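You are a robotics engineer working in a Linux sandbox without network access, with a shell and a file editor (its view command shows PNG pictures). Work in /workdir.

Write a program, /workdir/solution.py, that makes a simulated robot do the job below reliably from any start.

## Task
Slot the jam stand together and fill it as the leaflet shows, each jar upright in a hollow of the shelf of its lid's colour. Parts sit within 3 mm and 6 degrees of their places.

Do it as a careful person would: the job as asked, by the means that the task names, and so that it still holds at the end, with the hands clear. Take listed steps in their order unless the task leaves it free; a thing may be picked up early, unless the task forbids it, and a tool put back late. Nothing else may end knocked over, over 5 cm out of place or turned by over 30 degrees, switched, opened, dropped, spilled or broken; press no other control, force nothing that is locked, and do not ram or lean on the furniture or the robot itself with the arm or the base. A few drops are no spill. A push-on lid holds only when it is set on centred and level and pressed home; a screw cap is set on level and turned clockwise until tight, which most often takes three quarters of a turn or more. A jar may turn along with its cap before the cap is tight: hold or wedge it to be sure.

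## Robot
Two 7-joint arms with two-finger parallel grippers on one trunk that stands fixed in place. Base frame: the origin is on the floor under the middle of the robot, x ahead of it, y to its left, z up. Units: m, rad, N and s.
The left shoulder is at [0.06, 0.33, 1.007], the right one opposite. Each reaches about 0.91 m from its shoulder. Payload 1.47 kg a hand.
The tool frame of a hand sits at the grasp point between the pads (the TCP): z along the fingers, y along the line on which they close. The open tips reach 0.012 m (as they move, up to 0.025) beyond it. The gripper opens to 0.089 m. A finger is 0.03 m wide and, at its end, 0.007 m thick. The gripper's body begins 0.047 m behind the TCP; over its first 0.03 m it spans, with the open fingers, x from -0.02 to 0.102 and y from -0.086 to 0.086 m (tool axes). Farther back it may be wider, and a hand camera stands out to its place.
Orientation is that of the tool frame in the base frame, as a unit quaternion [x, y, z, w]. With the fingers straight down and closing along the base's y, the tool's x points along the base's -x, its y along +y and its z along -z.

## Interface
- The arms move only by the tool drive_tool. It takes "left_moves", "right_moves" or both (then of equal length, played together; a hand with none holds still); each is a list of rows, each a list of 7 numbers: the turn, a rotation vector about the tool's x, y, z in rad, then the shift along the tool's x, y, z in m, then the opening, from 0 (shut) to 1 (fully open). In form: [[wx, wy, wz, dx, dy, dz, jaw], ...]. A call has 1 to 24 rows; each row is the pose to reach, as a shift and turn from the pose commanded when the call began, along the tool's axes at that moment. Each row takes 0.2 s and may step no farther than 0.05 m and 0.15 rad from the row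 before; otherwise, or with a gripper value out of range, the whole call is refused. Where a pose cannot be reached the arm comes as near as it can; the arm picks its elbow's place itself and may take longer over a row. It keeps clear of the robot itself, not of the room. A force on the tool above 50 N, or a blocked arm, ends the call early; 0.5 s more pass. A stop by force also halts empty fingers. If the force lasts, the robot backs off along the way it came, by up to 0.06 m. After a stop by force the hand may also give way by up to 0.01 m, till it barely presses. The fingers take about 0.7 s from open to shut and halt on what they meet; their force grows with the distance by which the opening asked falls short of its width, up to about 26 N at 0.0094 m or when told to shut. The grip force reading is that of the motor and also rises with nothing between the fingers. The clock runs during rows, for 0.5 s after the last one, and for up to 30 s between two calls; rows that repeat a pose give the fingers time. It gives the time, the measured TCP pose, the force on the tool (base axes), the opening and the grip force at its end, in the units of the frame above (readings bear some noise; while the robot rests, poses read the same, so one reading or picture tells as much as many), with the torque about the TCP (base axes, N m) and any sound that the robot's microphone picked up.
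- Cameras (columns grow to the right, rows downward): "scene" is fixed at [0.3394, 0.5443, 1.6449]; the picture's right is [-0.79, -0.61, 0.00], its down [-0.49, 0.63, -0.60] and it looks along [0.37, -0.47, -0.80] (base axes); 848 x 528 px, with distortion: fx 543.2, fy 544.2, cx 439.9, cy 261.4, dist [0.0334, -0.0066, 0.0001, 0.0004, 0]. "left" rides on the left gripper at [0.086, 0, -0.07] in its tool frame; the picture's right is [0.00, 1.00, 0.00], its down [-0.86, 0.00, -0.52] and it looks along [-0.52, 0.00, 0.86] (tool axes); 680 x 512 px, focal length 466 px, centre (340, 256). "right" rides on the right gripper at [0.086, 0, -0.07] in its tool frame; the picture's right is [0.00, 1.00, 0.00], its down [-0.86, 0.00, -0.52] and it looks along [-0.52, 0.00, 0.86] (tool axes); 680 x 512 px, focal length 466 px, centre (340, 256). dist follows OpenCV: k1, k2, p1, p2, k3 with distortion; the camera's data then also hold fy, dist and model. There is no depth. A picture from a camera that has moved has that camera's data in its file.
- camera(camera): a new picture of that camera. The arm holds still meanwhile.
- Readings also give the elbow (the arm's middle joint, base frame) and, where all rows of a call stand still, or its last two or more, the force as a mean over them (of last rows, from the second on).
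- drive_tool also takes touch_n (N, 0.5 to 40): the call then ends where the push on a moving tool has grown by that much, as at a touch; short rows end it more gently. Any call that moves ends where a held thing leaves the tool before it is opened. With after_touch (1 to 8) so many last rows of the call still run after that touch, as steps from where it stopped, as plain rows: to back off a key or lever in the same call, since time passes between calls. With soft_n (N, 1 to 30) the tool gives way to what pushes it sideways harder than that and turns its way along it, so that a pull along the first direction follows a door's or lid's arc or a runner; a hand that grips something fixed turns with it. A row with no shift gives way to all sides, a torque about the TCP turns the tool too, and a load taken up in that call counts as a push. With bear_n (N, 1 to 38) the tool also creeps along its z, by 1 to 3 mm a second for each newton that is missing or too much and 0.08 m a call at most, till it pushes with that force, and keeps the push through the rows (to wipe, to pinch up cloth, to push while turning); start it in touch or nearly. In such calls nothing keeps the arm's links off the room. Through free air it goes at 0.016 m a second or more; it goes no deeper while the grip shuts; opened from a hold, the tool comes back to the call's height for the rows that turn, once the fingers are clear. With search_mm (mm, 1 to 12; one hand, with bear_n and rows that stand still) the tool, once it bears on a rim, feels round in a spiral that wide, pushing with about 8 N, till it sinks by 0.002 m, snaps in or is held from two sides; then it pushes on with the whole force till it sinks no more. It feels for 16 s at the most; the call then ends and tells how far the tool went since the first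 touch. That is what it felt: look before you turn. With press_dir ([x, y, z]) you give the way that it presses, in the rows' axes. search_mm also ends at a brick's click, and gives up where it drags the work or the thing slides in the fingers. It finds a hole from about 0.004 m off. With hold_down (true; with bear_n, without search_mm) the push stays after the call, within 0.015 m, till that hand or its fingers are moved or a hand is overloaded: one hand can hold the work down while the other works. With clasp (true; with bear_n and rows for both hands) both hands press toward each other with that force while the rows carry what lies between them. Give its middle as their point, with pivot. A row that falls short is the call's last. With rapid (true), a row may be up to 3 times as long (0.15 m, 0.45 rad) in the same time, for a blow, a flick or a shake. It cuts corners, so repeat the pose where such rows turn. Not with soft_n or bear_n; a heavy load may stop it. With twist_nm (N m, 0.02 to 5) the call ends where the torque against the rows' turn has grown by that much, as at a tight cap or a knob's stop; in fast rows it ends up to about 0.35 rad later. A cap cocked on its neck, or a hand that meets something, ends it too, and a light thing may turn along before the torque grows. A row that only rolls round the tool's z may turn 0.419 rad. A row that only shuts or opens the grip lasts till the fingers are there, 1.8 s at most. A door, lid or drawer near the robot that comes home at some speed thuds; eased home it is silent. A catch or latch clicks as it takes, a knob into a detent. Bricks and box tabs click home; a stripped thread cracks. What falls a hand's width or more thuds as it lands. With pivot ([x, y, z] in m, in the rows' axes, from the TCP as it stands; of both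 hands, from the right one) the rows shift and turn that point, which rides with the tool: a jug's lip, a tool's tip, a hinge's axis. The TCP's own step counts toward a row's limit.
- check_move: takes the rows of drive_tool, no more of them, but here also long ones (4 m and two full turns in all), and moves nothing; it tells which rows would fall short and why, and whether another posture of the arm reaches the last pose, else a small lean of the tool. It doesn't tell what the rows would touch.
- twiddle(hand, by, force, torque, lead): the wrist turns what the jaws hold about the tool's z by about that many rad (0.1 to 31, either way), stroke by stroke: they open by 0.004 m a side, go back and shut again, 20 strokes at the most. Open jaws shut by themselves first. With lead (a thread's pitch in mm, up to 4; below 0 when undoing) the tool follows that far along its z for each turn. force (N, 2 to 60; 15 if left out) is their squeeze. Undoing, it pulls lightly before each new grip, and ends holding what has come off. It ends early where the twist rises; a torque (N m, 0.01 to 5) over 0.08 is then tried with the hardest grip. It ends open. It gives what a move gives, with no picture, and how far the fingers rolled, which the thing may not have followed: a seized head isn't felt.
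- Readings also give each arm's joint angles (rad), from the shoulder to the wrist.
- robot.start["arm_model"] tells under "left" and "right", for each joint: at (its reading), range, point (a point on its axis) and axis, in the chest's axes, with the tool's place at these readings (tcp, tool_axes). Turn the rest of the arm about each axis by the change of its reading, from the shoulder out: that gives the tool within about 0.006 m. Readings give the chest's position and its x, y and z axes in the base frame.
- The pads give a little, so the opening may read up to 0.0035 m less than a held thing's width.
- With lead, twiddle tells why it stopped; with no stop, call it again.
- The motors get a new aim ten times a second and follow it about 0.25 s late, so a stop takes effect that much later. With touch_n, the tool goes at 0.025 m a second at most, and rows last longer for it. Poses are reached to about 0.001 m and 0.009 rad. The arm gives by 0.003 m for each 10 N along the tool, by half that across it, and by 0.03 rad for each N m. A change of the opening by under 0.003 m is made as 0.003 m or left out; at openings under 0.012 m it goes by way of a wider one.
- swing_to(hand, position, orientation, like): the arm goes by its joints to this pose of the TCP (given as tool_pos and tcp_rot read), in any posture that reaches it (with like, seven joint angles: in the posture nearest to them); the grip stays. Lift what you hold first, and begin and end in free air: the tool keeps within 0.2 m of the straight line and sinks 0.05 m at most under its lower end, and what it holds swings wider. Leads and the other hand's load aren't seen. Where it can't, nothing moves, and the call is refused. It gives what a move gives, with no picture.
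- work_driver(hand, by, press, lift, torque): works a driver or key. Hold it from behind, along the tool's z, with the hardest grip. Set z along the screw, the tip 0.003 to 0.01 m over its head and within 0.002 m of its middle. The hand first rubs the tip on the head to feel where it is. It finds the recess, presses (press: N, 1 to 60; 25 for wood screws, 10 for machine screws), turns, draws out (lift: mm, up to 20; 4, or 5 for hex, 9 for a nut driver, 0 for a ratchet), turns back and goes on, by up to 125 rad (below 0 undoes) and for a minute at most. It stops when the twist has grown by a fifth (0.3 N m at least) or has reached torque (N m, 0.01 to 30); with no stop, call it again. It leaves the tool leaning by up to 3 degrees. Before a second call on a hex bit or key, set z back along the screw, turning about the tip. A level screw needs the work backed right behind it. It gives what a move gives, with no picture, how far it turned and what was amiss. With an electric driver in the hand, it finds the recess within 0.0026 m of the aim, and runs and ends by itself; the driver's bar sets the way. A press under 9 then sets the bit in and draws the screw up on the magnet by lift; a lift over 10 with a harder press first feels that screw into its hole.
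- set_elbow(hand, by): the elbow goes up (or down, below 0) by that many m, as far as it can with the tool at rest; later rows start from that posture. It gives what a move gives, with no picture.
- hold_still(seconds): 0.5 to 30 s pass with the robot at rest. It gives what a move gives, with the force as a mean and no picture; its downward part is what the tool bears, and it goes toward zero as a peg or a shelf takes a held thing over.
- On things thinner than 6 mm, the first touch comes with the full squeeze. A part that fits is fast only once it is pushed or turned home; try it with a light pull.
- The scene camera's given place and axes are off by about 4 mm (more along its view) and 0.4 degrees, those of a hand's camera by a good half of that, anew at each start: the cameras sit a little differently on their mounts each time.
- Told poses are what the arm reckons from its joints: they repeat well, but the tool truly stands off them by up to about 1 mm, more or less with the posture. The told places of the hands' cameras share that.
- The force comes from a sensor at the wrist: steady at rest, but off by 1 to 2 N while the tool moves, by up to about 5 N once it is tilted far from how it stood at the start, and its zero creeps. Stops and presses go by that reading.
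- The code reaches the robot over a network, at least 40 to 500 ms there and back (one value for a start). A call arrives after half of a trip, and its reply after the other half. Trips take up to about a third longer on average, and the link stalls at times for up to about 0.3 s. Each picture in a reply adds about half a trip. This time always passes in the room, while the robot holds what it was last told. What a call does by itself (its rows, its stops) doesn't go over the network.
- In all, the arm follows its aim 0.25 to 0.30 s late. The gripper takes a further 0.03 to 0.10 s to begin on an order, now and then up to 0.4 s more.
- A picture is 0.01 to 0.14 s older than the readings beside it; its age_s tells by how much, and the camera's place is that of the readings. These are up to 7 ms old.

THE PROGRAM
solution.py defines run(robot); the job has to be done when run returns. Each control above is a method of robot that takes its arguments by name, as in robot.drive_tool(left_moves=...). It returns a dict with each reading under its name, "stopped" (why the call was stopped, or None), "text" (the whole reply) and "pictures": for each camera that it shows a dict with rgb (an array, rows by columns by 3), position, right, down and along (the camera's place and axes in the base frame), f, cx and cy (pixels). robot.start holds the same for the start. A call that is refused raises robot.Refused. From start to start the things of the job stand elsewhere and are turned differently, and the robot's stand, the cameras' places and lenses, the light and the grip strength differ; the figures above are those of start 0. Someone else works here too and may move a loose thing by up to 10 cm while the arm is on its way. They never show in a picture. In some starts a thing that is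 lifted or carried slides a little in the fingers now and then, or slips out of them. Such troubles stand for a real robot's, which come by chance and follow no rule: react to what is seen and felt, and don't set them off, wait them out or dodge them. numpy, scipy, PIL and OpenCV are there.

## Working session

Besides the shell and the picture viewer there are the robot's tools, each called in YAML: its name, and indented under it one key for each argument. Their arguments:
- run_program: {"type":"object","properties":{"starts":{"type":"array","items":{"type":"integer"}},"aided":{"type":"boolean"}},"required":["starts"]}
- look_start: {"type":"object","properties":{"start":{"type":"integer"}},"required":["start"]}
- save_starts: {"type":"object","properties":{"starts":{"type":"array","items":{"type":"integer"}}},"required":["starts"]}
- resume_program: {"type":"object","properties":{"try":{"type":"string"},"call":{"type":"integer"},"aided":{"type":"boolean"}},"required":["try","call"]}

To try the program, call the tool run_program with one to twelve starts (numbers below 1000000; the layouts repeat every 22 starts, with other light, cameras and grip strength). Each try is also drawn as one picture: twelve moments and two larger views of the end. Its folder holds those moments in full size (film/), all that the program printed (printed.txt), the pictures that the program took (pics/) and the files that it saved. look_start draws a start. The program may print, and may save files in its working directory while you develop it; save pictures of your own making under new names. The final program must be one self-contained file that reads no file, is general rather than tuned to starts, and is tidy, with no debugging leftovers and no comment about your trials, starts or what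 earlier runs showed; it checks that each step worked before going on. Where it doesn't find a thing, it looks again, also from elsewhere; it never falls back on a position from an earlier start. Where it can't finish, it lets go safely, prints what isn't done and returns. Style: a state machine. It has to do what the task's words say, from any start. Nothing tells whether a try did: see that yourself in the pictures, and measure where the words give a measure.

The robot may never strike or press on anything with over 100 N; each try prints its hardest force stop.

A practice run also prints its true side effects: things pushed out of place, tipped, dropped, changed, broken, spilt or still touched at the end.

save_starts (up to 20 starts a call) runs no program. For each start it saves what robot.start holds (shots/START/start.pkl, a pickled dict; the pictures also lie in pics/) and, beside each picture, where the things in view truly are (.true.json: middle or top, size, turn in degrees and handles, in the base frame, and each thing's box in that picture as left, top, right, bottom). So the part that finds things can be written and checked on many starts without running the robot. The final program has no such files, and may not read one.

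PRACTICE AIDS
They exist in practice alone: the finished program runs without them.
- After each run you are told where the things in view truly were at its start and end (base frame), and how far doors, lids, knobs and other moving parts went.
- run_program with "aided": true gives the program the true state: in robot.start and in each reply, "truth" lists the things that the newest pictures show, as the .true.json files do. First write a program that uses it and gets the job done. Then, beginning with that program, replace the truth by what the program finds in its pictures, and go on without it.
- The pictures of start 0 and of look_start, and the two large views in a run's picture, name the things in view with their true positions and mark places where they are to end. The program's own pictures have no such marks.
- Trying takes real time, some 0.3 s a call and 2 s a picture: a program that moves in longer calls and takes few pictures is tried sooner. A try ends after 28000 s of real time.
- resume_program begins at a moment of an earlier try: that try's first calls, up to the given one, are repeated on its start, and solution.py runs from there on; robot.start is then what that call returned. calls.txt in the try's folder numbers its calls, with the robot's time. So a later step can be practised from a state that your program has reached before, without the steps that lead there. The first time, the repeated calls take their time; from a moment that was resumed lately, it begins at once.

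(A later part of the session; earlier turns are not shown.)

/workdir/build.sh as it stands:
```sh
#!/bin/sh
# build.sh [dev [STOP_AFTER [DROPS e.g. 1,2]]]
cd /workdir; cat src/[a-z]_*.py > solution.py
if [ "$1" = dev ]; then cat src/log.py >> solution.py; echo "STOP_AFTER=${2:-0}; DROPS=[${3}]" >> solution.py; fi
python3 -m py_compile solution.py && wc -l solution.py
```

```bash
cd /workdir && ./build.sh dev && cat src/g_job.py
```

```text
2031 solution.py


# ---------------------------------------------------------------- choosing the next transfer

@dataclass
class Transfer:
    """One part's way to a seat or, without one, to a berth or to the other hand's `onward` transfer."""
    cost: float
    part: Part
    seat: Seat
    arm: Arm
    grasp: Grasp
    start: np.ndarray
    end: np.ndarray
    onward: "Transfer" = None
    in_hand: np.ndarray = None
    setbacks: int = 0


class Planner:
    def __init__(self, world, arms):
        self.world, self.arms = world, arms
        self.penalties = Counter()

    def holds(self, part, T):
        """(effort, way round) for each arm and grasp that can hold the part where it lies at T."""
        obstacles = self.world.solids(part)
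        ways = {(arm, grasp): easiest(arm.kinematics, part.shape, T, grasp, obstacles)
                for arm in self.arms for grasp in GRASPS[part.shape]}
        return {key: way for key, way in ways.items() if way[0] < np.inf}

    def link(self, part, seat, picks, places):
        """The easiest transfer by a hold that is common to both ends, or None."""
        return cheapest(Transfer(self.price(key, picks) + places[key][0], part, seat, *key, start, places[key][1])
                        for key, (_, start) in picks.items() if key in places)

    def price(self, key, holds):
        return key[1].cost + self.penalties[key] + holds[key][0]

    def stopovers(self, part, places):
        """The holds at each free berth, with the cost of going on from there added to their efforts."""
        world = self.world
        for berth in world.berths:
            if berth.shape is part.shape and part.shape.boxes.at(berth.pose).clearance(world.solids(part)) > 2 * MM:
                holds = self.holds(part, berth.pose)
                rest = self.link(part, None, holds, places)
                if rest:
                    yield {key: (effort + rest.cost + 0.5, T) for key, (effort, T) in holds.items()}

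    def pass_on(self, part, picks, ends):
        """The easiest transfer in which one hand passes the part to the other for one of the ends, or None."""
        place = np.clip(self.world.foot.pose[:2, 3], (0.45, -0.12), (0.55, 0.12))
        gives = [Transfer(self.price(key, picks), part, None, *key, picks[key][1], None) for key in picks]
        takes = [Transfer(self.price(key, holds), part, seat, *key, None, holds[key][1])
                 for seat, holds in ends for key in holds]
        pairs = [(give, take) for give in gives for take in takes if give.arm is not take.arm
                 and not (give.grasp.in_hollow or take.grasp.in_hollow)]

        def meetings():
            for give, take in sorted(pairs, key=lambda pair: pair[0].cost + pair[1].cost)[:1500]:
                for way in ways_round(np.eye(4), min(SYMMETRY[part.shape], 4)):
                    if leave_room((give.grasp, take.grasp), way):
                        strain, T = meeting((give.arm.kinematics, take.arm.kinematics),
                                            (give.grasp.tool, way @ take.grasp.tool), place)
                        if T is not None:
                            yield replace(give, cost=give.cost + take.cost + strain + 1.5, end=T,
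                                          onward=replace(take, start=T @ way))

        return cheapest(itertools.islice(meetings(), 12))

    def way_to(self, seat, part, picks, places):
        """The first leg of a part's easiest way: straight, by way of a berth, or through the other hand."""
        ends = [(seat, places), *((None, holds) for holds in self.stopovers(part, places))]
        best = cheapest(self.link(part, end, picks, holds) for end, holds in ends)
        return best if best and best.cost < 4 else cheapest([best, self.pass_on(part, picks, ends)])

    def transfer_of(self, parts, seats):
        """The easiest transfer of one of the parts toward the hardest of the seats, or None."""
        picks = {part: self.holds(part, part.pose) for part in parts}
        options = []
        for seat in seats if parts else ():
            places = self.holds(parts[0], self.world.goal(seat))
            best = cheapest(self.link(part, seat, picks[part], places) for part in parts)
            if not best or best.cost > 2:
                best = cheapest(self.way_to(seat, part, picks[part], places) for part in parts)
            options.append(best)
        return max(filter(None, options), key=lambda transfer: transfer.cost, default=None)

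    def next_transfer(self):
        """A transfer for the leaflet's next step; a fallen part goes before the others."""
        seats, parts = self.world.next_step()
        strays = [part for part in parts if np.dot(gap(part.pose, resting(part.shape, part.pose)), (1, 0.1)) > 8 * MM]
        return self.transfer_of(strays, seats) or self.transfer_of([p for p in parts if p not in strays], seats)


def cheapest(transfers):
    return min(filter(None, transfers), key=lambda transfer: transfer.cost, default=None)


# ---------------------------------------------------------------- the job

class State(Enum):
    SURVEY = auto()
    SEEK = auto()
    PLAN = auto()
    APPROACH = auto()
    GRASP = auto()
    HAND_OVER = auto()
    CARRY = auto()
    SEAT = auto()
    RELEASE = auto()
    CHECK = auto()
    INSPECT = auto()
    PRESS = auto()
    RECOVER = auto()
    FINISH = auto()
    END = auto()


STATIONS = [("right", [(0.50, -0.42), (0.70, -0.15)]), ("left", [(0.50, 0.30), (0.72, 0.15)]),
            ("left", [(0.66, 0.42), (0.40, 0.10)]), ("right", [(0.40, -0.20), (0.62, -0.55)])]
VANTAGES = sorted(itertools.product(*2 * [np.arange(-5, 6) * 0.04], (0, 0.04, 0.08)),
                  key=lambda offset: np.linalg.norm(offset) + offset[2])
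SIDE_VIEWS = np.array([(-0.03, -0.18, 0.31), (-0.17, 0, 0.31), (-0.03, 0.18, 0.31)])
TIPS_CLEAR = {SIDE: 0.06, SHELF: 0.022, JAR: 0.042}
HELD_DOUBT = {SIDE: spread(0.1, 0.1, 0.3, 0.2), SHELF: spread(0.6, 0.6, 0.7, 0.7), JAR: spread(0.25, 0.25, 0.5, 0.4)}
PASSED_DOUBT = spread(1, 1, 2, 2)
SLIDING = np.diag([0.3 * DEG, 6 * DEG, 0.3 * DEG, 4 * MM, 0.3 * MM, 4 * MM])
PROBES = np.vstack([[0, 0], [0, 0], polygon(0, 0, 1.0, 4), polygon(0, 0, 1.8, 6)]) * MM
HOME_PUSHES = {SIDE: [(8, 0.8 * MM), (14, 2.5 * MM)], SHELF: [(8, 0.8 * MM), (13, 1.4 * MM)], JAR: [(6, 2.2 * MM)]}
MOST_SETBACKS = 10
MOST_PUSHES = 3


class Job:
    """The state machine: each state is a method that returns the next one, or raises a Setback."""

    def __init__(self, robot):
        self.arms = {hand: Arm(robot, hand) for hand in ("left", "right")}
        self.arm = self.arms["right"]
        self.world = World()
        self.planner = Planner(self.world, self.arms.values())
        self.transfer = None
        self.places = []
        self.inspected = False
        self.setbacks, self.pushed = Counter(), Counter()

    def run(self):
        state = State.SURVEY
        while state is not State.END:
            try:
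                state = getattr(self, state.name.lower())()
            except Setback as trouble:
                print(f"{state.name}: {trouble}")
                state = State.RECOVER if self.may_try_again() else State.FINISH

    def may_try_again(self, weight=1):
        progress = len(self.world.stand())
        self.setbacks[progress] += weight
        return self.setbacks[progress] < MOST_SETBACKS

    # -- moving about and looking

    def body(self, arm):
        """The hand with its load, in the tool's frame, and all that they must keep clear of."""
        load = [part for part in self.world.parts if part.held and arm is self.transfer.arm]
        boxes = [part.shape.boxes.at(self.transfer.in_hand) for part in load]
        return Boxes.join([gripper_boxes(max(arm.opening, arm.width)), *boxes]), self.world.solids(*load)

    def travel(self, arm, goal):
        """Take a hand and its load to a pose, once the other arm is out of the way."""
        for other in self.arms.values():
            if other is not arm and goal is not arm.rest and other.distance(other.rest) > 0.03:
                self.travel(other, other.rest)
        self.arm = arm
        high = max(arm.aim[2, 3], goal[2, 3]) > SWING_HEIGHT + 0.02
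        if arm.grip is None and (high or arm.twisted() and arm.distance(goal) > 0.12):
            arm.swing_over(goal)
        try:
            arm.drive(route(arm.kinematics, arm.aim, goal, *self.body(arm)))
        except FellShort:
            arm.turn_over(goal)
            arm.drive(route(arm.kinematics, arm.aim, goal, *self.body(arm)))

    def look_down(self, arm, target, offsets, headings=(0.0,)):
        views = []
        for offset, heading in itertools.product(offsets, headings):
            tool = viewpoint(arm.kinematics, np.array(target), offset, heading, self.world.backdrop())
            if tool is not None:
                arm.opening = FULL_OPENING
                self.travel(arm, tool)
                views.append(arm.look())
        return views

    def look_round(self, target):
        """Close pictures of a place from three sides, by the nearer arm."""
        arm = min(self.arms.values(), key=lambda arm: np.linalg.norm(target - arm.kinematics.shoulder))
        return self.look_down(arm, target, SIDE_VIEWS @ self.world.outward().T)

    def look_at(self, arm, near, *groups):
        """A picture from the pose nearest to `near` from which each group of parts can be measured in all directions."""
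        body, obstacles = self.body(arm)
        obstacles = Boxes.join([obstacles, self.world.backdrop()])
        near = arm.kinematics.within_reach(near)
        best, firmest = near, 0
        for tool in (moved(near, offset) for offset in VANTAGES):
            if arm.kinematics.best(tool) and body.at(tool).clearance(obstacles) > 0.015:
                self.follow(tool)
                firm = min(self.world.firmness(arm.outlook(tool), group) for group in groups)
                if firm > firmest + 3:
                    best, firmest = tool, firm
                if firmest > 20:
                    break
        self.travel(arm, best)
        arm.settle()
        self.follow(arm.pose)
        return arm.look()

    def follow(self, tool):
        if self.transfer and self.transfer.part.held:
            self.transfer.part.pose = tool @ self.transfer.in_hand

    def calibrate_camera(self, arm, views):
        """Correct a camera's mount by its pictures of the flat parts."""
        marks = [part for part in self.world.parts if part.shape in (FOOT, SHELF)]
        for part in marks:
            part.pose = resting(part.shape, part.pose)
        for _ in range(2):
            fits = [(view, part, refit([view], part.shape, part.pose, spread(1, 5, 10, 10), self.world.solids(part)))
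                    for view in views for part in marks]
            sightings = [(view, part, seen) for view, part, seen in fits if seen.support > 0.76 and seen.count > 120]
            if len({view for view, _, _ in sightings}) < 3:
                return
            arm.mount, arm.calibrated = calibrate(sightings), True
            for view, part, seen in sightings:
                part.pose = resting(part.shape, view.told @ arm.mount @ inverse(view.camera) @ seen.pose)
            for view in views:
                view.mount = arm.mount

    def start_seeking(self):
        """List the places to search: where a part was lost or its like lie, then farther and farther off."""
        world = self.world
        leads = sorted(world.lost[::-1] + world.parts, key=lambda part: not world.lacks(part.shape))
        first, *known = (part.pose[:2, 3] for part in leads)
        self.places = []
        for place in [first, *sorted(known, key=lambda xy: np.linalg.norm(xy - first)), *polygon(*first, 0.25, 6)]:
            place = np.append(np.clip(place, *WORK_AREA + [[0.1], [-0.1]]), TABLE_Z + 0.03)
            if all(np.linalg.norm(place - other) > 0.14 for other in self.places):
                self.places.append(place)
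        return State.SEEK

    # -- finding the parts

    def survey(self):
        """Look over the table with each hand's camera, calibrate it, and find the parts."""
        world = self.world
        for hand, places in STATIONS:
            arm = self.arms[hand]
            if arm.calibrated:
                continue
            views = [view for place in places for view in self.look_down(arm, (*place, TABLE_Z), [0.53 * UP])]
            for view in views:
                world.discover_resting([view], WORK_AREA, (FOOT, SHELF), spread(0.3, 2, 4, 5))
            marks = [part.pose[:3, 3] for part in world.parts if part.shape in (FOOT, SHELF)]
            if marks:
                nearest = min(marks, key=lambda mark: np.linalg.norm(mark - arm.kinematics.shoulder))
                views += self.look_down(arm, nearest, [0.33 * UP], (-1.3, 0.0, 1.3))
                self.calibrate_camera(arm, views)
            if arm.calibrated:
                world.discover_resting(views, WORK_AREA)
        require(all(arm.calibrated for arm in self.arms.values()), "too little is seen to calibrate the cameras")
        return self.start_seeking() if world.missing() else State.PLAN

    def seek(self):
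        """Look closely at one place for the parts that are missing, however they lie."""
        world, place = self.world, self.places.pop(0)
        views = self.look_round(place)
        if views:
            self.take_stock(views, place)
        return State.SEEK if world.missing() and self.places else State.PLAN

    def take_stock(self, views, place):
        """What is lost is sought first, as it may hide others; then whatever else turns out to be gone."""
        world, area = self.world, around(place, 0.2)
        world.discover_anyhow(views, area)
        lost = world.missing()
        world.review(views)
        if world.missing() != lost:
            world.discover_anyhow(views, area)
        world.fill_seats()

    def plan(self):
        world = self.world
        self.transfer = None
        if not world.foot:
            return State.FINISH
        world.berths = world.berths or [copy.copy(part) for part in world.parts]
        complete = all(seat.part for seat in world.seats)
        if not self.inspected and (complete or self.faults()):
            return State.INSPECT
        if complete:
            return State.FINISH
        self.transfer = self.planner.next_transfer()
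        if self.transfer:
            return State.APPROACH if self.transfer.seat or self.may_try_again() else State.FINISH
        for part in world.next_step()[1]:
            world.forget(part)
        return self.start_seeking() if self.may_try_again(4) else State.FINISH

    # -- taking a part

    def grasp_pose(self, off=0.0):
        move = self.transfer
        move.part.pose = nearest_way(move.part.shape, move.part.pose, move.start)
        tool = move.part.pose @ move.grasp.tool
        return moved(tool, off * way_out(tool))

    def approach(self):
        """Measure the part from above it, and once more with the fingers just over it."""
        arm, part = self.transfer.arm, self.transfer.part
        arm.opening = self.transfer.grasp.opening
        view = self.look_at(arm, self.grasp_pose(0.11), [part])
        require(self.world.sees(view, part, spread(0.1, 1, 3, 0.4)), f"the {part} is not where it was")
        require(colour_of([view], part.shape, part.pose) in (part.colour, None), f"this is no {part}")
        self.travel(arm, arm.kinematics.within_reach(self.grasp_pose(TIPS_CLEAR[part.shape])))
        require(self.world.sees(arm.look(), part, spread(0.05, 0.1, 0.5, 0.2)), f"the {part} is not where it was")
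        return State.GRASP

    def grasp(self):
        move = self.transfer
        arm, part, grasp = move.arm, move.part, move.grasp
        tool = self.grasp_pose()
        advance = (tip_reach(grasp.width) - tip_reach(grasp.opening)) * -tool[2, 2]
        arm.drive([self.grasp_pose(0.02), self.grasp_pose(-advance - 3 * MM) if grasp.in_hollow else tool], touch_n=3)
        require(arm.pose[2, 3] - tool[2, 3] < 2 * MM, f"the fingers met something above the {part}")
        if grasp.in_hollow:
            arm.shift((advance + 0.8 * MM) * UP)
        require(arm.close_on(grasp), f"the fingers did not close on the {part}")
        self.world.sees(arm.look(), part, spread(0.05, 0.2, 0.7, 0.2))
        move.start, move.in_hand, part.held = part.pose, inverse(arm.pose) @ part.pose, True
        arm.shift(0.02 * UP, pace=0.005)
        return State.HAND_OVER if move.onward else State.CARRY

    def hand_over(self):
        """Turn a fallen part the right way up by passing it to the other hand."""
        give, take = self.transfer, self.transfer.onward
        part, idle = give.part, take
        give.arm.rise(SWING_HEIGHT - give.arm.aim[2, 3])
        require(give.arm.holding(), "the part left the fingers")
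        try:
            take.arm.set_opening(take.grasp.opening)
            give.arm.turn_over(give.end @ inverse(give.in_hand))
            take.arm.turn_over(backed(take.start @ take.grasp.tool, STAND_BACK))
            part.pose = nearest_way(part.shape, give.arm.pose @ give.in_hand, take.start)
            for back in (0.07, 0.0):
                view = take.arm.look()
                view.screens = Boxes.join([view.screens, gripper_boxes(give.arm.width).grown(3 * MM).at(give.arm.pose)])
                require(give.arm.holding() and self.world.sees(view, part, PASSED_DOUBT, starts=30),
                        f"the {part} is not seen in the fingers")
                take.arm.drive([backed(part.pose @ take.grasp.tool, back)], touch_n=5)
            require(take.arm.distance(part.pose @ take.grasp.tool) < 4 * MM and take.arm.close_on(take.grasp),
                    f"the other hand got no hold of the {part}")
            take.start, take.in_hand = take.end, inverse(take.arm.pose) @ part.pose
            self.transfer, self.arm, idle = take, take.arm, give
        finally:
            idle.arm.set_opening(idle.grasp.opening)
            idle.arm.drive([backed(idle.arm.aim, STAND_BACK)], pace=0.015)
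            idle.arm.turn_over(idle.arm.rest)
            self.arm.turn_over(self.transfer.start @ self.transfer.grasp.tool)
        return State.CARRY

    # -- putting it in

    def check_load(self, view):
        """Measure how the part sits in the fingers, where it may have slid."""
        move, world = self.transfer, self.world
        arm, part = move.arm, move.part
        self.follow(arm.pose)
        slid = adjoint(moved(arm.pose, -part.pose[:3, 3])) @ SLIDING
        require(world.sees(view, part, HELD_DOUBT[part.shape])
                or world.sees(view, part, slid, starts=40, reaches=(14, 8, 5, 3, 2, 2)),
                f"the {part} is not seen in the fingers")
        move.in_hand = inverse(arm.pose) @ part.pose

    def seat_pose(self, off=0.0):
        """The tool's pose with the part home, or above that; there a shelf keeps off the step behind it."""
        move = self.transfer
        shift = off * UP
        if move.seat:
            move.end = nearest_way(move.part.shape, self.world.goal(move.seat), move.end)
            if off and move.part.shape is SHELF:
                shift -= 5 * MM * self.world.foot.pose[:3, 1]
        return moved(move.end @ inverse(move.in_hand), shift)

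    def carry(self):
        """Bring the part over its place, and measure both there with the same camera."""
        move, world = self.transfer, self.world
        view = self.look_at(move.arm, self.seat_pose(0.06), world.stand() if move.seat else [move.part])
        self.check_load(view)
        if move.seat:
            require(world.locate_stand([view]), "the stand is not where it was")
            for bearer in world.bearers(move.seat):
                world.sees(view, bearer.part, spread(0.05, 0.1, 0.4, 0.2))
        self.travel(move.arm, self.seat_pose(DEPTH[move.part.shape] + 12 * MM))
        return State.SEAT

    def seat(self):
        """Lower the part lightly till it goes in, feeling round where it meets the rim, then push it home."""
        move = self.transfer
        arm, depth = move.arm, DEPTH[move.part.shape]

        def lower(force, slack):
            if arm.pose[2, 3] - home[2, 3] > slack:
                arm.drive([moved(home, -20 * MM * UP)], pace=3 * MM, touch_n=force)
            return arm.pose[2, 3] - home[2, 3] <= slack

        for probe in PROBES:
            arm.drive([self.seat_pose(depth + 4 * MM)], touch_n=3)
            self.check_load(arm.look())
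            home = moved(self.seat_pose(), (*probe, 0))
            arm.drive([moved(home, (depth + 3 * MM) * UP)], pace=3 * MM)
            if lower(3, depth - 3 * MM) or lower(5, depth - 3 * MM):
                break
            arm.drive([moved(home, (depth + 4 * MM) * UP)])
        else:
            raise Setback(f"the {move.part} does not go in")
        for force, slack in HOME_PUSHES[move.part.shape]:
            lower(force, slack)
        return State.RELEASE

    def release(self):
        move = self.transfer
        arm, part = move.arm, move.part
        part.pose, part.held, self.inspected = move.end, False, False
        arm.set_opening(move.grasp.opening)
        arm.shift(0.02 * way_out(arm.aim), pace=0.007)
        arm.rise(0.09)
        return State.CHECK

    def check(self):
        move, world = self.transfer, self.world
        view = self.look_at(move.arm, move.arm.aim, [move.part], world.stand() if move.seat else [move.part])
        require(not move.seat or world.locate_stand([view]), "the stand is not where it was")
        require(world.sees(view, move.part, spread(0.5, 0.5, 1, 1)), f"the {move.part} is not where it was put")
        world.fill_seats()
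        require(not move.seat or move.seat.part, f"the {move.part} does not sit in its place")
        self.planner.penalties.clear()
        return State.INSPECT if move.seat and move.seat.shape is SHELF else State.PLAN

    # -- truing up

    def faults(self):
        return [fault for fault in self.world.faults() if self.pushed[fault[1:]] < MOST_PUSHES]

    def inspect(self):
        """Measure the stand and each part in it from three sides."""
        world = self.world
        middle = apply(world.foot.pose, 0.06 * UP)
        lost = world.missing()
        self.take_stock(self.look_round(middle), middle)
        if world.missing() - lost:
            return self.start_seeking() if self.may_try_again() else State.FINISH
        self.inspected = True
        return State.PRESS if self.faults() else State.PLAN

    def press(self):
        """Push the spot that is farthest off toward its place with the shut fingers."""
        world = self.world
        distance, seat, push = max(self.faults(), key=lambda fault: fault[0])
        self.pushed[seat, push] += 1
        obstacles = world.solids(seat.part) if seat.shape is SHELF else world.solids()
        ways = [(effort(arm.kinematics, seat.part.pose @ tool, 0.0, obstacles) + tool[2, 2], arm, tool)
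                for arm in self.arms.values() for tool in push.tools]
        cost, arm, tool = min(ways, key=lambda way: way[0])
        if cost == np.inf:
            return State.PRESS if self.faults() else State.PLAN
        arm.opening = 0.0
        view = self.look_at(arm, moved(seat.part.pose @ tool, 0.08 * UP), world.stand())
        require(world.locate_stand([view]), "the stand is not where it was")
        ready, way = seat.part.pose @ tool, seat.part.pose[:3, :3] @ push.way
        self.travel(arm, moved(ready, 0.025 * UP))
        arm.drive([ready], touch_n=3)
        require(arm.pose[2, 3] - ready[2, 3] < 2 * MM, f"the fingers met something above the {seat.part}")
        arm.shift((PUSH_GAP + distance + push.beyond) * way, pace=3 * MM, touch_n=push.force)
        arm.drive([ready], pace=5 * MM)
        arm.rise(0.08)
        return State.INSPECT

    # -- setbacks and the end

    def withdraw(self):
        """Set down whatever the hand still has, and lift it clear."""
        arm = self.arm
        arm.set_opening(arm.opening)
        if arm.width > arm.opening + 4 * MM:
            arm.shift((TABLE_Z - arm.aim[2, 3]) * UP, touch_n=3)
            arm.set_opening(min(arm.width + 12 * MM, FULL_OPENING))
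        for part in self.world.parts:
            part.held = False
        arm.rise(min(0.08, SWING_HEIGHT - arm.aim[2, 3]))

    def recover(self):
        """With the part still in hand, try once more and then take it back; else go and look for it."""
        move, arm = self.transfer, self.arm
        self.inspected = False
        if move:
            move.setbacks += 1
            self.planner.penalties[move.arm, move.grasp] += 0.4
            self.follow(move.arm.pose)
            if arm.holding() and move.setbacks < 4:
                if move.setbacks > 1:
                    move.seat, move.onward, move.end = None, None, move.start
                return State.HAND_OVER if move.onward else State.CARRY
        self.withdraw()
        self.transfer = None
        if move:
            self.world.forget(move.part)
            return self.start_seeking()
        if not all(arm.calibrated for arm in self.arms.values()):
            return State.SURVEY
        return State.SEEK if self.places and self.world.missing() else State.PLAN

    def finish(self):
        try:
            self.withdraw()
            for arm in self.arms.values():
                if arm.distance(arm.rest) > 0.03:
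                    self.travel(arm, arm.rest)
        except Setback as trouble:
            print(f"Not done: the hands could not be parked, as {trouble}.")
        empty = [str(Part(seat.shape, seat.colour, None)) for seat in self.world.seats if seat.part is None]
        askew = {str(seat.part) for distance, seat, _ in self.world.faults() if distance > 3 * MM}
        if empty:
            print("Not done: still to be put in:", ", ".join(empty))
        if askew:
            print("Not done: more than 3 mm off:", ", ".join(askew))
        if not empty and not askew:
            print("The stand is built and filled.")
        return State.END


def run(robot):
    Job(robot).run()
```

run_program:
  starts: [31,30,34,32,40,33,36,26,23,28]
  aided: true

```text
start 31: the program ran to its end; ended at 906 s after 499 calls; force stops 0; side effects: none; picture: runs/026_start31/film.png
truly, at the start (base frame, m): slate foot middle [0.726, -0.036, 0.76], turned -95.0 degrees; stepped side middle [0.725, 0.186, 0.815], turned -86.0 degrees; stepped side middle [0.728, 0.141, 0.815], turned -86.0 degrees; red jar shelf middle [0.713, 0.353, 0.768], turned 4.0 degrees; red jam jar middle [0.613, -0.231, 0.776], turned -83.0 degrees; red jam jar middle [0.681, -0.339, 0.776], turned -123.0 degrees; red jam jar middle [0.728, -0.275, 0.776], turned -163.0 degrees; orange jar shelf middle [0.707, 0.441, 0.768], turned 4.0 degrees; orange jam jar middle [0.621, -0.289, 0.776], turned -43.0 degrees; orange jam jar middle [0.667, -0.224, 0.776], turned -83.0 degrees; orange jam jar middle [0.735, -0.333, 0.776], turned -123.0 degrees; purple jar shelf middle [0.719, 0.266, 0.768], turned 4.0 degrees; purple jam jar middle [0.628, -0.346, 0.776], turned -3.0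 degrees; purple jam jar middle [0.674, -0.282, 0.776], turned -43.0 degrees; purple jam jar middle [0.721, -0.218, 0.776], turned -83.0 degrees; rimmed jar board middle [0.674, -0.282, 0.756], turned -83.0 degrees
truly, at the end (base frame, m): slate foot middle [0.726, -0.036, 0.76], turned -95.0 degrees; stepped side middle [0.734, 0.058, 0.817], turned -94.0 degrees; stepped side middle [0.719, -0.133, 0.817], turned -94.0 degrees; red jar shelf middle [0.666, -0.032, 0.811], turned 85.0 degrees; red jam jar middle [0.671, 0.025, 0.831], turned 18.0 degrees; red jam jar middle [0.667, -0.032, 0.831], turned -127.0 degrees; red jam jar middle [0.661, -0.09, 0.831], turned -171.0 degrees; orange jar shelf middle [0.726, -0.037, 0.839], turned -94.0 degrees; orange jam jar middle [0.726, -0.037, 0.859], turned 102.0 degrees; orange jam jar middle [0.731, 0.021, 0.859], turned -87.0 degrees; orange jam jar middle [0.722, -0.096, 0.859], turned -144.0 degrees; purple jar shelf middle [0.787, -0.043, 0.867], turned 86.0 degrees; purple jam jar middle [0.792, 0.015, 0.887], turned -22.0 degrees; purple jam jar middle [0.783, -0.1, 0.887], turned -62.0 degrees; purple jam jar middle [0.787, -0.042, 0.887], turned -87.0 degrees
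#203 press [('1.6', 'purple shelf', 1), ('1.5', 'red shelf', -3), ('1.8', 'red shelf', -3)]
#219 press [('1.7', 'purple shelf', 1)]
#235 press [('1.7', 'purple shelf', 1)]
#251 press [('1.6', 'purple shelf', 1)]
#498 The stand is built and filled.
#499 t 905.1 MB 461

start 30: the program ran to its end; ended at 2006 s after 578 calls; force stops 0; side effects: none; picture: runs/026_start30/film.png
truly, at the start (base frame, m): slate foot middle [0.647, -0.046, 0.76], turned 18.0 degrees; stepped side middle [0.614, 0.173, 0.815], turned -86.0 degrees; stepped side middle [0.617, 0.128, 0.815], turned -86.0 degrees; red jar shelf middle [0.602, 0.341, 0.768], turned 4.0 degrees; red jam jar middle [0.594, -0.24, 0.776], turned -82.0 degrees; red jam jar middle [0.664, -0.347, 0.776], turned -122.0 degrees; red jam jar middle [0.709, -0.282, 0.776], turned -162.0 degrees; orange jar shelf middle [0.596, 0.429, 0.768], turned 4.0 degrees; orange jam jar middle [0.602, -0.297, 0.776], turned -42.0 degrees; orange jam jar middle [0.647, -0.232, 0.776], turned -82.0 degrees; orange jam jar middle [0.717, -0.339, 0.776], turned -122.0 degrees; purple jar shelf middle [0.608, 0.253, 0.768], turned 4.0 degrees; purple jam jar middle [0.61, -0.355, 0.776], turned -2.0 degrees; purple jam jar middle [0.655, -0.29, 0.776], turned -42.0 degrees; purple jam jar middle [0.701, -0.225, 0.776], turned -82.0 degrees; rimmed jar board middle [0.655, -0.29, 0.756], turned -82.0 degrees
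truly, at the end (base frame, m): slate foot middle [0.647, -0.046, 0.76], turned 18.0 degrees; stepped side middle [0.739, -0.017, 0.817], turned 17.0 degrees; stepped side middle [0.556, -0.075, 0.817], turned 18.0 degrees; red jar shelf middle [0.666, -0.104, 0.812], turned 18.0 degrees; red jam jar middle [0.594, -0.24, 0.776], turned -82.0 degrees; red jam jar middle [0.664, -0.347, 0.776], turned -122.0 degrees; red jam jar middle [0.709, -0.282, 0.776], turned -162.0 degrees; orange jar shelf middle [0.648, -0.045, 0.847], turned 18.0 degrees; orange jam jar middle [0.602, -0.297, 0.776], turned -42.0 degrees; orange jam jar middle [0.647, -0.232, 0.776], turned -82.0 degrees; orange jam jar middle [0.717, -0.339, 0.776], turned -122.0 degrees; purple jar shelf middle [0.63, 0.013, 0.867], turned 17.0 degrees; purple jam jar middle [0.61, -0.355, 0.776], turned -2.0 degrees; purple jam jar middle [0.655, -0.29, 0.776], turned -42.0 degrees; purple jam jar middle [0.701, -0.225, 0.776], turned -82.0 degrees
#171 press [('1.8', 'purple shelf', -1)]
#196 APPROACH: the red shelf is not where it was
#244 press [('12.3', 'purple shelf', 1)]
#308 press [('9.3', 'purple shelf', 1)]
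#325 press [('11.8', 'purple shelf', -1)]
#577 Not done: still to be put in: side, purple shelf, orange shelf, red shelf, purple jar, purple jar, purple jar, orange jar, orange jar, orange jar, red jar, red jar, red jar
#577 Not done: more than 3 mm off: side
#578 t 2005.6 MB 461

start 34: the program ran to its end; ended at 774 s after 457 calls; force stops 0; side effects: none; picture: runs/026_start34/film.png
truly, at the start (base frame, m): slate foot middle [0.609, -0.032, 0.76], turned 8.0 degrees; stepped side middle [0.578, 0.172, 0.815], turned -87.0 degrees; stepped side middle [0.58, 0.127, 0.815], turned -87.0 degrees; red jar shelf middle [0.568, 0.34, 0.768], turned 3.0 degrees; red jam jar middle [0.543, -0.23, 0.776], turned -94.0 degrees; red jam jar middle [0.589, -0.35, 0.776], turned -134.0 degrees; red jam jar middle [0.647, -0.296, 0.776], turned -174.0 degrees; orange jar shelf middle [0.563, 0.427, 0.768], turned 3.0 degrees; orange jam jar middle [0.539, -0.288, 0.776], turned -54.0 degrees; orange jam jar middle [0.597, -0.234, 0.776], turned -94.0 degrees; orange jam jar middle [0.642, -0.354, 0.776], turned -134.0 degrees; purple jar shelf middle [0.573, 0.252, 0.768], turned 3.0 degrees; purple jam jar middle [0.535, -0.346, 0.776], turned -14.0 degrees; purple jam jar middle [0.593, -0.292, 0.776], turned -54.0 degrees; purple jam jar middle [0.651, -0.238, 0.776], turned -94.0 degrees; rimmed jar board middle [0.593, -0.292, 0.756], turned -94.0 degrees
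truly, at the end (base frame, m): slate foot middle [0.609, -0.032, 0.76], turned 8.0 degrees; stepped side middle [0.705, -0.019, 0.817], turned 8.0 degrees; stepped side middle [0.514, -0.045, 0.816], turned 8.0 degrees; red jar shelf middle [0.618, -0.092, 0.811], turned -172.0 degrees; red jam jar middle [0.618, -0.093, 0.831], turned -131.0 degrees; red jam jar middle [0.56, -0.101, 0.831], turned 174.0 degrees; red jam jar middle [0.676, -0.084, 0.831], turned 164.0 degrees; orange jar shelf middle [0.61, -0.032, 0.839], turned 8.0 degrees; orange jam jar middle [0.668, -0.024, 0.859], turned -77.0 degrees; orange jam jar middle [0.61, -0.031, 0.859], turned -162.0 degrees; orange jam jar middle [0.552, -0.04, 0.859], turned 38.0 degrees; purple jar shelf middle [0.601, 0.029, 0.867], turned 7.0 degrees; purple jam jar middle [0.659, 0.036, 0.887], turned 68.0 degrees; purple jam jar middle [0.544, 0.021, 0.887], turned 28.0 degrees; purple jam jar middle [0.601, 0.029, 0.887], turned -86.0 degrees
#456 The stand is built and filled.
#457 t 774.2 MB 463

start 32: the program ran to its end; ended at 762 s after 457 calls; force stops 0; side effects: none; picture: runs/026_start32/film.png
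truly, at the start (base frame, m): slate foot middle [0.661, -0.234, 0.76], turned -94.0 degrees; stepped side middle [0.713, -0.017, 0.815], turned -103.0 degrees; stepped side middle [0.703, -0.061, 0.815], turned -103.0 degrees; red jar shelf middle [0.753, 0.146, 0.768], turned -13.0 degrees; red jam jar middle [0.558, -0.403, 0.776], turned -103.0 degrees; red jam jar middle [0.585, -0.528, 0.776], turned -143.0 degrees; red jam jar middle [0.651, -0.483, 0.776], turned 177.0 degrees; orange jar shelf middle [0.773, 0.232, 0.768], turned -13.0 degrees; orange jam jar middle [0.545, -0.459, 0.776], turned -63.0 degrees; orange jam jar middle [0.611, -0.415, 0.776], turned -103.0 degrees; orange jam jar middle [0.641, -0.552, 0.776], turned 79.0 degrees; purple jar shelf middle [0.732, 0.061, 0.768], turned -13.0 degrees; purple jam jar middle [0.532, -0.516, 0.776], turned -23.0 degrees; purple jam jar middle [0.598, -0.471, 0.776], turned -63.0 degrees; purple jam jar middle [0.663, -0.426, 0.776], turned -103.0 degrees; ribbed parts board middle [0.741, 0.098, 0.759], turned -103.0 degrees
truly, at the end (base frame, m): slate foot middle [0.661, -0.234, 0.76], turned -94.0 degrees; stepped side middle [0.668, -0.138, 0.816], turned -94.0 degrees; stepped side middle [0.654, -0.329, 0.817], turned -94.0 degrees; red jar shelf middle [0.6, -0.229, 0.811], turned -94.0 degrees; red jam jar middle [0.596, -0.287, 0.831], turned -61.0 degrees; red jam jar middle [0.599, -0.229, 0.831], turned 33.0 degrees; red jam jar middle [0.604, -0.172, 0.831], turned -172.0 degrees; orange jar shelf middle [0.661, -0.233, 0.839], turned -94.0 degrees; orange jam jar middle [0.656, -0.291, 0.859], turned -22.0 degrees; orange jam jar middle [0.661, -0.233, 0.859], turned 44.0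 degrees; orange jam jar middle [0.665, -0.176, 0.859], turned 89.0 degrees; purple jar shelf middle [0.722, -0.238, 0.867], turned 86.0 degrees; purple jam jar middle [0.726, -0.18, 0.887], turned -12.0 degrees; purple jam jar middle [0.719, -0.296, 0.888], turned 143.0 degrees; purple jam jar middle [0.723, -0.238, 0.887], turned 103.0 degrees
#456 The stand is built and filled.
#457 t 762.0 MB 463

start 40: the program ran to its end; ended at 990 s after 497 calls; force stops 0; side effects: none; picture: runs/026_start40/film.png
truly, at the start (base frame, m): slate foot middle [0.547, -0.414, 0.76], turned -124.0 degrees; stepped side middle [0.718, -0.242, 0.815], turned -116.0 degrees; stepped side middle [0.698, -0.282, 0.815], turned -116.0 degrees; red jar shelf middle [0.792, -0.091, 0.768], turned -26.0 degrees; red jam jar middle [0.419, -0.539, 0.776], turned -121.0 degrees; red jam jar middle [0.405, -0.667, 0.776], turned -161.0 degrees; red jam jar middle [0.481, -0.645, 0.776], turned 159.0 degrees; orange jar shelf middle [0.83, -0.012, 0.768], turned -26.0 degrees; orange jam jar middle [0.389, -0.589, 0.776], turned -81.0 degrees; orange jam jar middle [0.466, -0.568, 0.776], turned -121.0 degrees; orange jam jar middle [0.451, -0.695, 0.776], turned -161.0 degrees; purple jar shelf middle [0.753, -0.17, 0.768], turned -26.0 degrees; purple jam jar middle [0.359, -0.638, 0.776], turned -41.0 degrees; purple jam jar middle [0.435, -0.617, 0.776], turned -81.0 degrees; purple jam jar middle [0.512, -0.596, 0.776], turned -121.0 degrees; rimmed jar board middle [0.435, -0.617, 0.756], turned -121.0 degrees
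truly, at the end (base frame, m): slate foot middle [0.547, -0.414, 0.76], turned -124.0 degrees; stepped side middle [0.602, -0.334, 0.817], turned -124.0 degrees; stepped side middle [0.493, -0.493, 0.816], turned -124.0 degrees; red jar shelf middle [0.497, -0.38, 0.811], turned -124.0 degrees; red jam jar middle [0.53, -0.331, 0.831], turned -155.0 degrees; red jam jar middle [0.497, -0.379, 0.831], turned 0.0 degrees; red jam jar middle [0.465, -0.428, 0.831], turned 154.0 degrees; orange jar shelf middle [0.548, -0.414, 0.839], turned -124.0 degrees; orange jam jar middle [0.547, -0.414, 0.859], turned 170.0 degrees; orange jam jar middle [0.515, -0.461, 0.859], turned -5.0 degrees; orange jam jar middle [0.581, -0.366, 0.859], turned 164.0 degrees; purple jar shelf middle [0.598, -0.448, 0.867], turned -124.0 degrees; purple jam jar middle [0.599, -0.447, 0.887], turned -106.0 degrees; purple jam jar middle [0.567, -0.496, 0.887], turned -86.0 degrees; purple jam jar middle [0.631, -0.399, 0.887], turned 9.0 degrees; rimmed jar board middle [0.435, -0.617, 0.756], turned -121.0 degrees
#193 press [('1.6', 'orange shelf', -3)]
#207 press [('2.0', 'purple shelf', -3), ('1.8', 'purple shelf', -3)]
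#496 The stand is built and filled.
#497 t 989.7 MB 461

start 33: the program ran to its end; ended at 1043 s after 572 calls; force stops 0; side effects: none; picture: runs/026_start33/film.png
truly, at the start (base frame, m): slate foot middle [0.565, -0.257, 0.76], turned 156.0 degrees; stepped side middle [0.658, -0.04, 0.815], turned -94.0 degrees; stepped side middle [0.655, -0.085, 0.815], turned -94.0 degrees; red jar shelf middle [0.67, 0.128, 0.768], turned -4.0 degrees; red jam jar middle [0.473, -0.424, 0.776], turned -102.0 degrees; red jam jar middle [0.502, -0.548, 0.776], turned -142.0 degrees; red jam jar middle [0.567, -0.503, 0.776], turned 178.0 degrees; orange jar shelf middle [0.677, 0.216, 0.768], turned -4.0 degrees; orange jam jar middle [0.461, -0.481, 0.776], turned -62.0 degrees; orange jam jar middle [0.526, -0.435, 0.776], turned -102.0 degrees; orange jam jar middle [0.555, -0.56, 0.776], turned -142.0 degrees; purple jar shelf middle [0.664, 0.04, 0.768], turned -4.0 degrees; purple jam jar middle [0.449, -0.537, 0.776], turned -22.0 degrees; purple jam jar middle [0.514, -0.492, 0.776], turned -62.0 degrees; purple jam jar middle [0.578, -0.446, 0.776], turned -102.0 degrees; rimmed jar board middle [0.514, -0.492, 0.756], turned -102.0 degrees
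truly, at the end (base frame, m): slate foot middle [0.565, -0.257, 0.76], turned 156.0 degrees; stepped side middle [0.653, -0.297, 0.817], turned 156.0 degrees; stepped side middle [0.478, -0.218, 0.817], turned 156.0 degrees; red jar shelf middle [0.591, -0.202, 0.811], turned -25.0 degrees; red jam jar middle [0.538, -0.177, 0.831], turned -112.0 degrees; orange jar shelf middle [0.566, -0.257, 0.839], turned -25.0 degrees; orange jam jar middle [0.512, -0.233, 0.859], turned 93.0 degrees; purple jar shelf middle [0.541, -0.313, 0.867], turned -24.0 degrees; purple jam jar middle [0.488, -0.289, 0.887], turned -86.0 degrees; rimmed jar board middle [0.514, -0.492, 0.756], turned -102.0 degrees
#85 CARRY: the part left the fingers
#154 press [('1.8', 'purple shelf', -1)]
#171 press [('2.7', 'purple shelf', -1)]
#228 press [('2.0', 'orange shelf', -3), ('2.1', 'orange shelf', -3)]
#285 press [('1.6', 'red shelf', -3), ('1.9', 'red shelf', -3)]
#299 press [('1.9', 'purple shelf', -1)]
#474 APPROACH: the red jar is not where it was
#571 The stand is built and filled.
#572 t 1042.5 MB 462

start 36: the program ran to its end; ended at 781 s after 453 calls; force stops 0; side effects: none; picture: runs/026_start36/film.png
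truly, at the start (base frame, m): slate foot middle [0.604, -0.141, 0.76], turned -100.0 degrees; stepped side middle [0.597, 0.105, 0.815], turned -98.0 degrees; stepped side middle [0.591, 0.061, 0.815], turned -98.0 degrees; red jar shelf middle [0.621, 0.271, 0.768], turned -8.0 degrees; red jam jar middle [0.46, -0.307, 0.776], turned -99.0 degrees; red jam jar middle [0.495, -0.43, 0.776], turned -139.0 degrees; red jam jar middle [0.558, -0.382, 0.776], turned -179.0 degrees; orange jar shelf middle [0.634, 0.358, 0.768], turned -8.0 degrees; orange jam jar middle [0.451, -0.364, 0.776], turned -59.0 degrees; orange jam jar middle [0.514, -0.316, 0.776], turned -99.0 degrees; orange jam jar middle [0.548, -0.439, 0.776], turned -139.0 degrees; purple jar shelf middle [0.609, 0.184, 0.768], turned -8.0 degrees; purple jam jar middle [0.442, -0.421, 0.776], turned -19.0 degrees; purple jam jar middle [0.504, -0.373, 0.776], turned -59.0 degrees; purple jam jar middle [0.567, -0.324, 0.776], turned -99.0 degrees; rimmed jar board middle [0.504, -0.373, 0.756], turned -99.0 degrees
truly, at the end (base frame, m): slate foot middle [0.604, -0.141, 0.76], turned -100.0 degrees; stepped side middle [0.621, -0.047, 0.816], turned -100.0 degrees; stepped side middle [0.587, -0.235, 0.817], turned -100.0 degrees; red jar shelf middle [0.544, -0.131, 0.811], turned -100.0 degrees; red jam jar middle [0.535, -0.188, 0.831], turned -49.0 degrees; red jam jar middle [0.543, -0.131, 0.831], turned 16.0 degrees; red jam jar middle [0.554, -0.074, 0.831], turned -40.0 degrees; orange jar shelf middle [0.604, -0.141, 0.839], turned -100.0 degrees; orange jam jar middle [0.595, -0.198, 0.859], turned -174.0 degrees; orange jam jar middle [0.605, -0.141, 0.859], turned -139.0 degrees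; orange jam jar middle [0.614, -0.084, 0.859], turned 46.0 degrees; purple jar shelf middle [0.664, -0.152, 0.867], turned 80.0 degrees; purple jam jar middle [0.675, -0.094, 0.887], turned 76.0 degrees; purple jam jar middle [0.665, -0.152, 0.887], turned 36.0 degrees; purple jam jar middle [0.655, -0.209, 0.887], turned -34.0 degrees
#452 The stand is built and filled.
#453 t 780.4 MB 461

start 26: the program ran to its end; ended at 861 s after 453 calls; force stops 0; side effects: none; picture: runs/026_start26/film.png
truly, at the start (base frame, m): slate foot middle [0.564, -0.044, 0.76], turned -78.0 degrees; stepped side middle [0.533, 0.168, 0.815], turned -87.0 degrees; stepped side middle [0.536, 0.123, 0.815], turned -87.0 degrees; red jar shelf middle [0.523, 0.335, 0.768], turned 3.0 degrees; red jam jar middle [0.503, -0.236, 0.776], turned -85.0 degrees; red jam jar middle [0.566, -0.347, 0.776], turned -125.0 degrees; red jam jar middle [0.615, -0.284, 0.776], turned -165.0 degrees; orange jar shelf middle [0.518, 0.423, 0.768], turned 3.0 degrees; orange jam jar middle [0.508, -0.294, 0.776], turned -45.0 degrees; orange jam jar middle [0.556, -0.231, 0.776], turned -85.0 degrees; orange jam jar middle [0.62, -0.342, 0.776], turned -125.0 degrees; purple jar shelf middle [0.529, 0.248, 0.768], turned 3.0 degrees; purple jam jar middle [0.513, -0.351, 0.776], turned -5.0 degrees; purple jam jar middle [0.561, -0.289, 0.776], turned -45.0 degrees; purple jam jar middle [0.61, -0.227, 0.776], turned -85.0 degrees; rimmed jar board middle [0.561, -0.289, 0.756], turned -85.0 degrees
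truly, at the end (base frame, m): slate foot middle [0.564, -0.044, 0.76], turned -78.0 degrees; stepped side middle [0.585, -0.138, 0.816], turned -78.0 degrees; stepped side middle [0.544, 0.05, 0.816], turned -78.0 degrees; red jar shelf middle [0.505, -0.057, 0.811], turned -78.0 degrees; red jam jar middle [0.492, 0.0, 0.831], turned 151.0 degrees; red jam jar middle [0.504, -0.056, 0.831], turned 38.0 degrees; red jam jar middle [0.516, -0.113, 0.831], turned -17.0 degrees; orange jar shelf middle [0.565, -0.044, 0.839], turned -78.0 degrees; orange jam jar middle [0.552, 0.013, 0.859], turned 72.0 degrees; orange jam jar middle [0.565, -0.044, 0.859], turned -58.0 degrees; orange jam jar middle [0.577, -0.1, 0.859], turned 52.0 degrees; purple jar shelf middle [0.624, -0.031, 0.867], turned -77.0 degrees; purple jam jar middle [0.612, 0.026, 0.887], turned 23.0 degrees; purple jam jar middle [0.624, -0.032, 0.887], turned -17.0 degrees; purple jam jar middle [0.637, -0.088, 0.887], turned 77.0 degrees
#452 The stand is built and filled.
#453 t 860.0 MB 463

start 23: the program ran to its end; ended at 905 s after 511 calls; force stops 0; side effects: none; picture: runs/026_start23/film.png
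truly, at the start (base frame, m): slate foot middle [0.494, -0.031, 0.76], turned -173.0 degrees; stepped side middle [0.42, 0.192, 0.815], turned -79.0 degrees; stepped side middle [0.428, 0.148, 0.815], turned -79.0 degrees; red jar shelf middle [0.389, 0.358, 0.768], turned 11.0 degrees; red jam jar middle [0.461, -0.227, 0.776], turned -72.0 degrees; red jam jar middle [0.549, -0.321, 0.776], turned -112.0 degrees; red jam jar middle [0.582, -0.249, 0.776], turned -152.0 degrees; orange jar shelf middle [0.373, 0.444, 0.768], turned 11.0 degrees; orange jam jar middle [0.479, -0.282, 0.776], turned -32.0 degrees; orange jam jar middle [0.512, -0.21, 0.776], turned -72.0 degrees; orange jam jar middle [0.6, -0.304, 0.776], turned -112.0 degrees; purple jar shelf middle [0.405, 0.271, 0.768], turned 11.0 degrees; purple jam jar middle [0.497, -0.338, 0.776], turned 8.0 degrees; purple jam jar middle [0.53, -0.266, 0.776], turned -32.0 degrees; purple jam jar middle [0.563, -0.193, 0.776], turned -72.0 degrees; rimmed jar board middle [0.53, -0.266, 0.756], turned -72.0 degrees
truly, at the end (base frame, m): slate foot middle [0.494, -0.031, 0.76], turned -173.0 degrees; stepped side middle [0.401, -0.041, 0.817], turned -173.0 degrees; stepped side middle [0.592, -0.019, 0.817], turned -173.0 degrees; red jar shelf middle [0.489, 0.03, 0.811], turned -173.0 degrees; red jam jar middle [0.546, 0.037, 0.831], turned 39.0 degrees; red jam jar middle [0.489, 0.031, 0.831], turned 14.0 degrees; red jam jar middle [0.432, 0.023, 0.831], turned -129.0 degrees; orange jar shelf middle [0.497, -0.03, 0.84], turned 7.0 degrees; orange jam jar middle [0.44, -0.037, 0.861], turned -71.0 degrees; orange jam jar middle [0.497, -0.03, 0.86], turned 40.0 degrees; orange jam jar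 middle [0.555, -0.023, 0.86], turned 134.0 degrees; purple jar shelf middle [0.505, -0.091, 0.867], turned -173.0 degrees; purple jam jar middle [0.448, -0.097, 0.887], turned -30.0 degrees; purple jam jar middle [0.563, -0.084, 0.887], turned -70.0 degrees; purple jam jar middle [0.506, -0.091, 0.887], turned -36.0 degrees
#172 press [('1.7', 'purple shelf', 1)]
#189 press [('2.3', 'purple shelf', 1)]
#206 press [('3.0', 'purple shelf', 1)]
#510 Not done: more than 3 mm off: purple shelf
#511 t 904.9 MB 427

start 28: the program ran to its end; ended at 794 s after 469 calls; force stops 0; side effects: none; picture: runs/026_start28/film.png
truly, at the start (base frame, m): slate foot middle [0.6, -0.012, 0.76], turned -170.0 degrees; stepped side middle [0.566, 0.207, 0.815], turned -84.0 degrees; stepped side middle [0.571, 0.162, 0.815], turned -84.0 degrees; red jar shelf middle [0.548, 0.374, 0.768], turned 6.0 degrees; red jam jar middle [0.57, -0.19, 0.776], turned -87.0 degrees; red jam jar middle [0.629, -0.303, 0.776], turned -127.0 degrees; red jam jar middle [0.68, -0.243, 0.776], turned -167.0 degrees; orange jar shelf middle [0.539, 0.462, 0.768], turned 6.0 degrees; orange jam jar middle [0.573, -0.248, 0.776], turned -47.0 degrees; orange jam jar middle [0.624, -0.188, 0.776], turned -87.0 degrees; orange jam jar middle [0.683, -0.301, 0.776], turned -127.0 degrees; purple jar shelf middle [0.557, 0.287, 0.768], turned 6.0 degrees; purple jam jar middle [0.575, -0.306, 0.776], turned -7.0 degrees; purple jam jar middle [0.627, -0.245, 0.776], turned -47.0 degrees; purple jam jar middle [0.678, -0.185, 0.776], turned -87.0 degrees; ribbed parts board middle [0.553, 0.324, 0.759], turned -84.0 degrees
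truly, at the end (base frame, m): slate foot middle [0.6, -0.012, 0.76], turned -170.0 degrees; stepped side middle [0.506, -0.029, 0.816], turned -170.0 degrees; stepped side middle [0.695, 0.005, 0.817], turned -170.0 degrees; red jar shelf middle [0.59, 0.048, 0.811], turned 10.0 degrees; red jam jar middle [0.647, 0.059, 0.831], turned 180.0 degrees; red jam jar middle [0.59, 0.048, 0.831], turned -58.0 degrees; red jam jar middle [0.532, 0.039, 0.831], turned -109.0 degrees; orange jar shelf middle [0.601, -0.012, 0.84], turned 10.0 degrees; orange jam jar middle [0.601, -0.011, 0.86], turned 158.0 degrees; orange jam jar middle [0.658, -0.001, 0.859], turned 14.0 degrees; orange jam jar middle [0.544, -0.021, 0.86], turned 78.0 degrees; purple jar shelf middle [0.611, -0.072, 0.867], turned 10.0 degrees; purple jam jar middle [0.611, -0.072, 0.887], turned 48.0 degrees; purple jam jar middle [0.669, -0.062, 0.887], turned 173.0 degrees; purple jam jar middle [0.554, -0.082, 0.887], turned -47.0 degrees
#186 SEAT: the red shelf is not seen in the fingers
#368 APPROACH: the red jar is not where it was
#468 The stand is built and filled.
#469 t 793.7 MB 460
```

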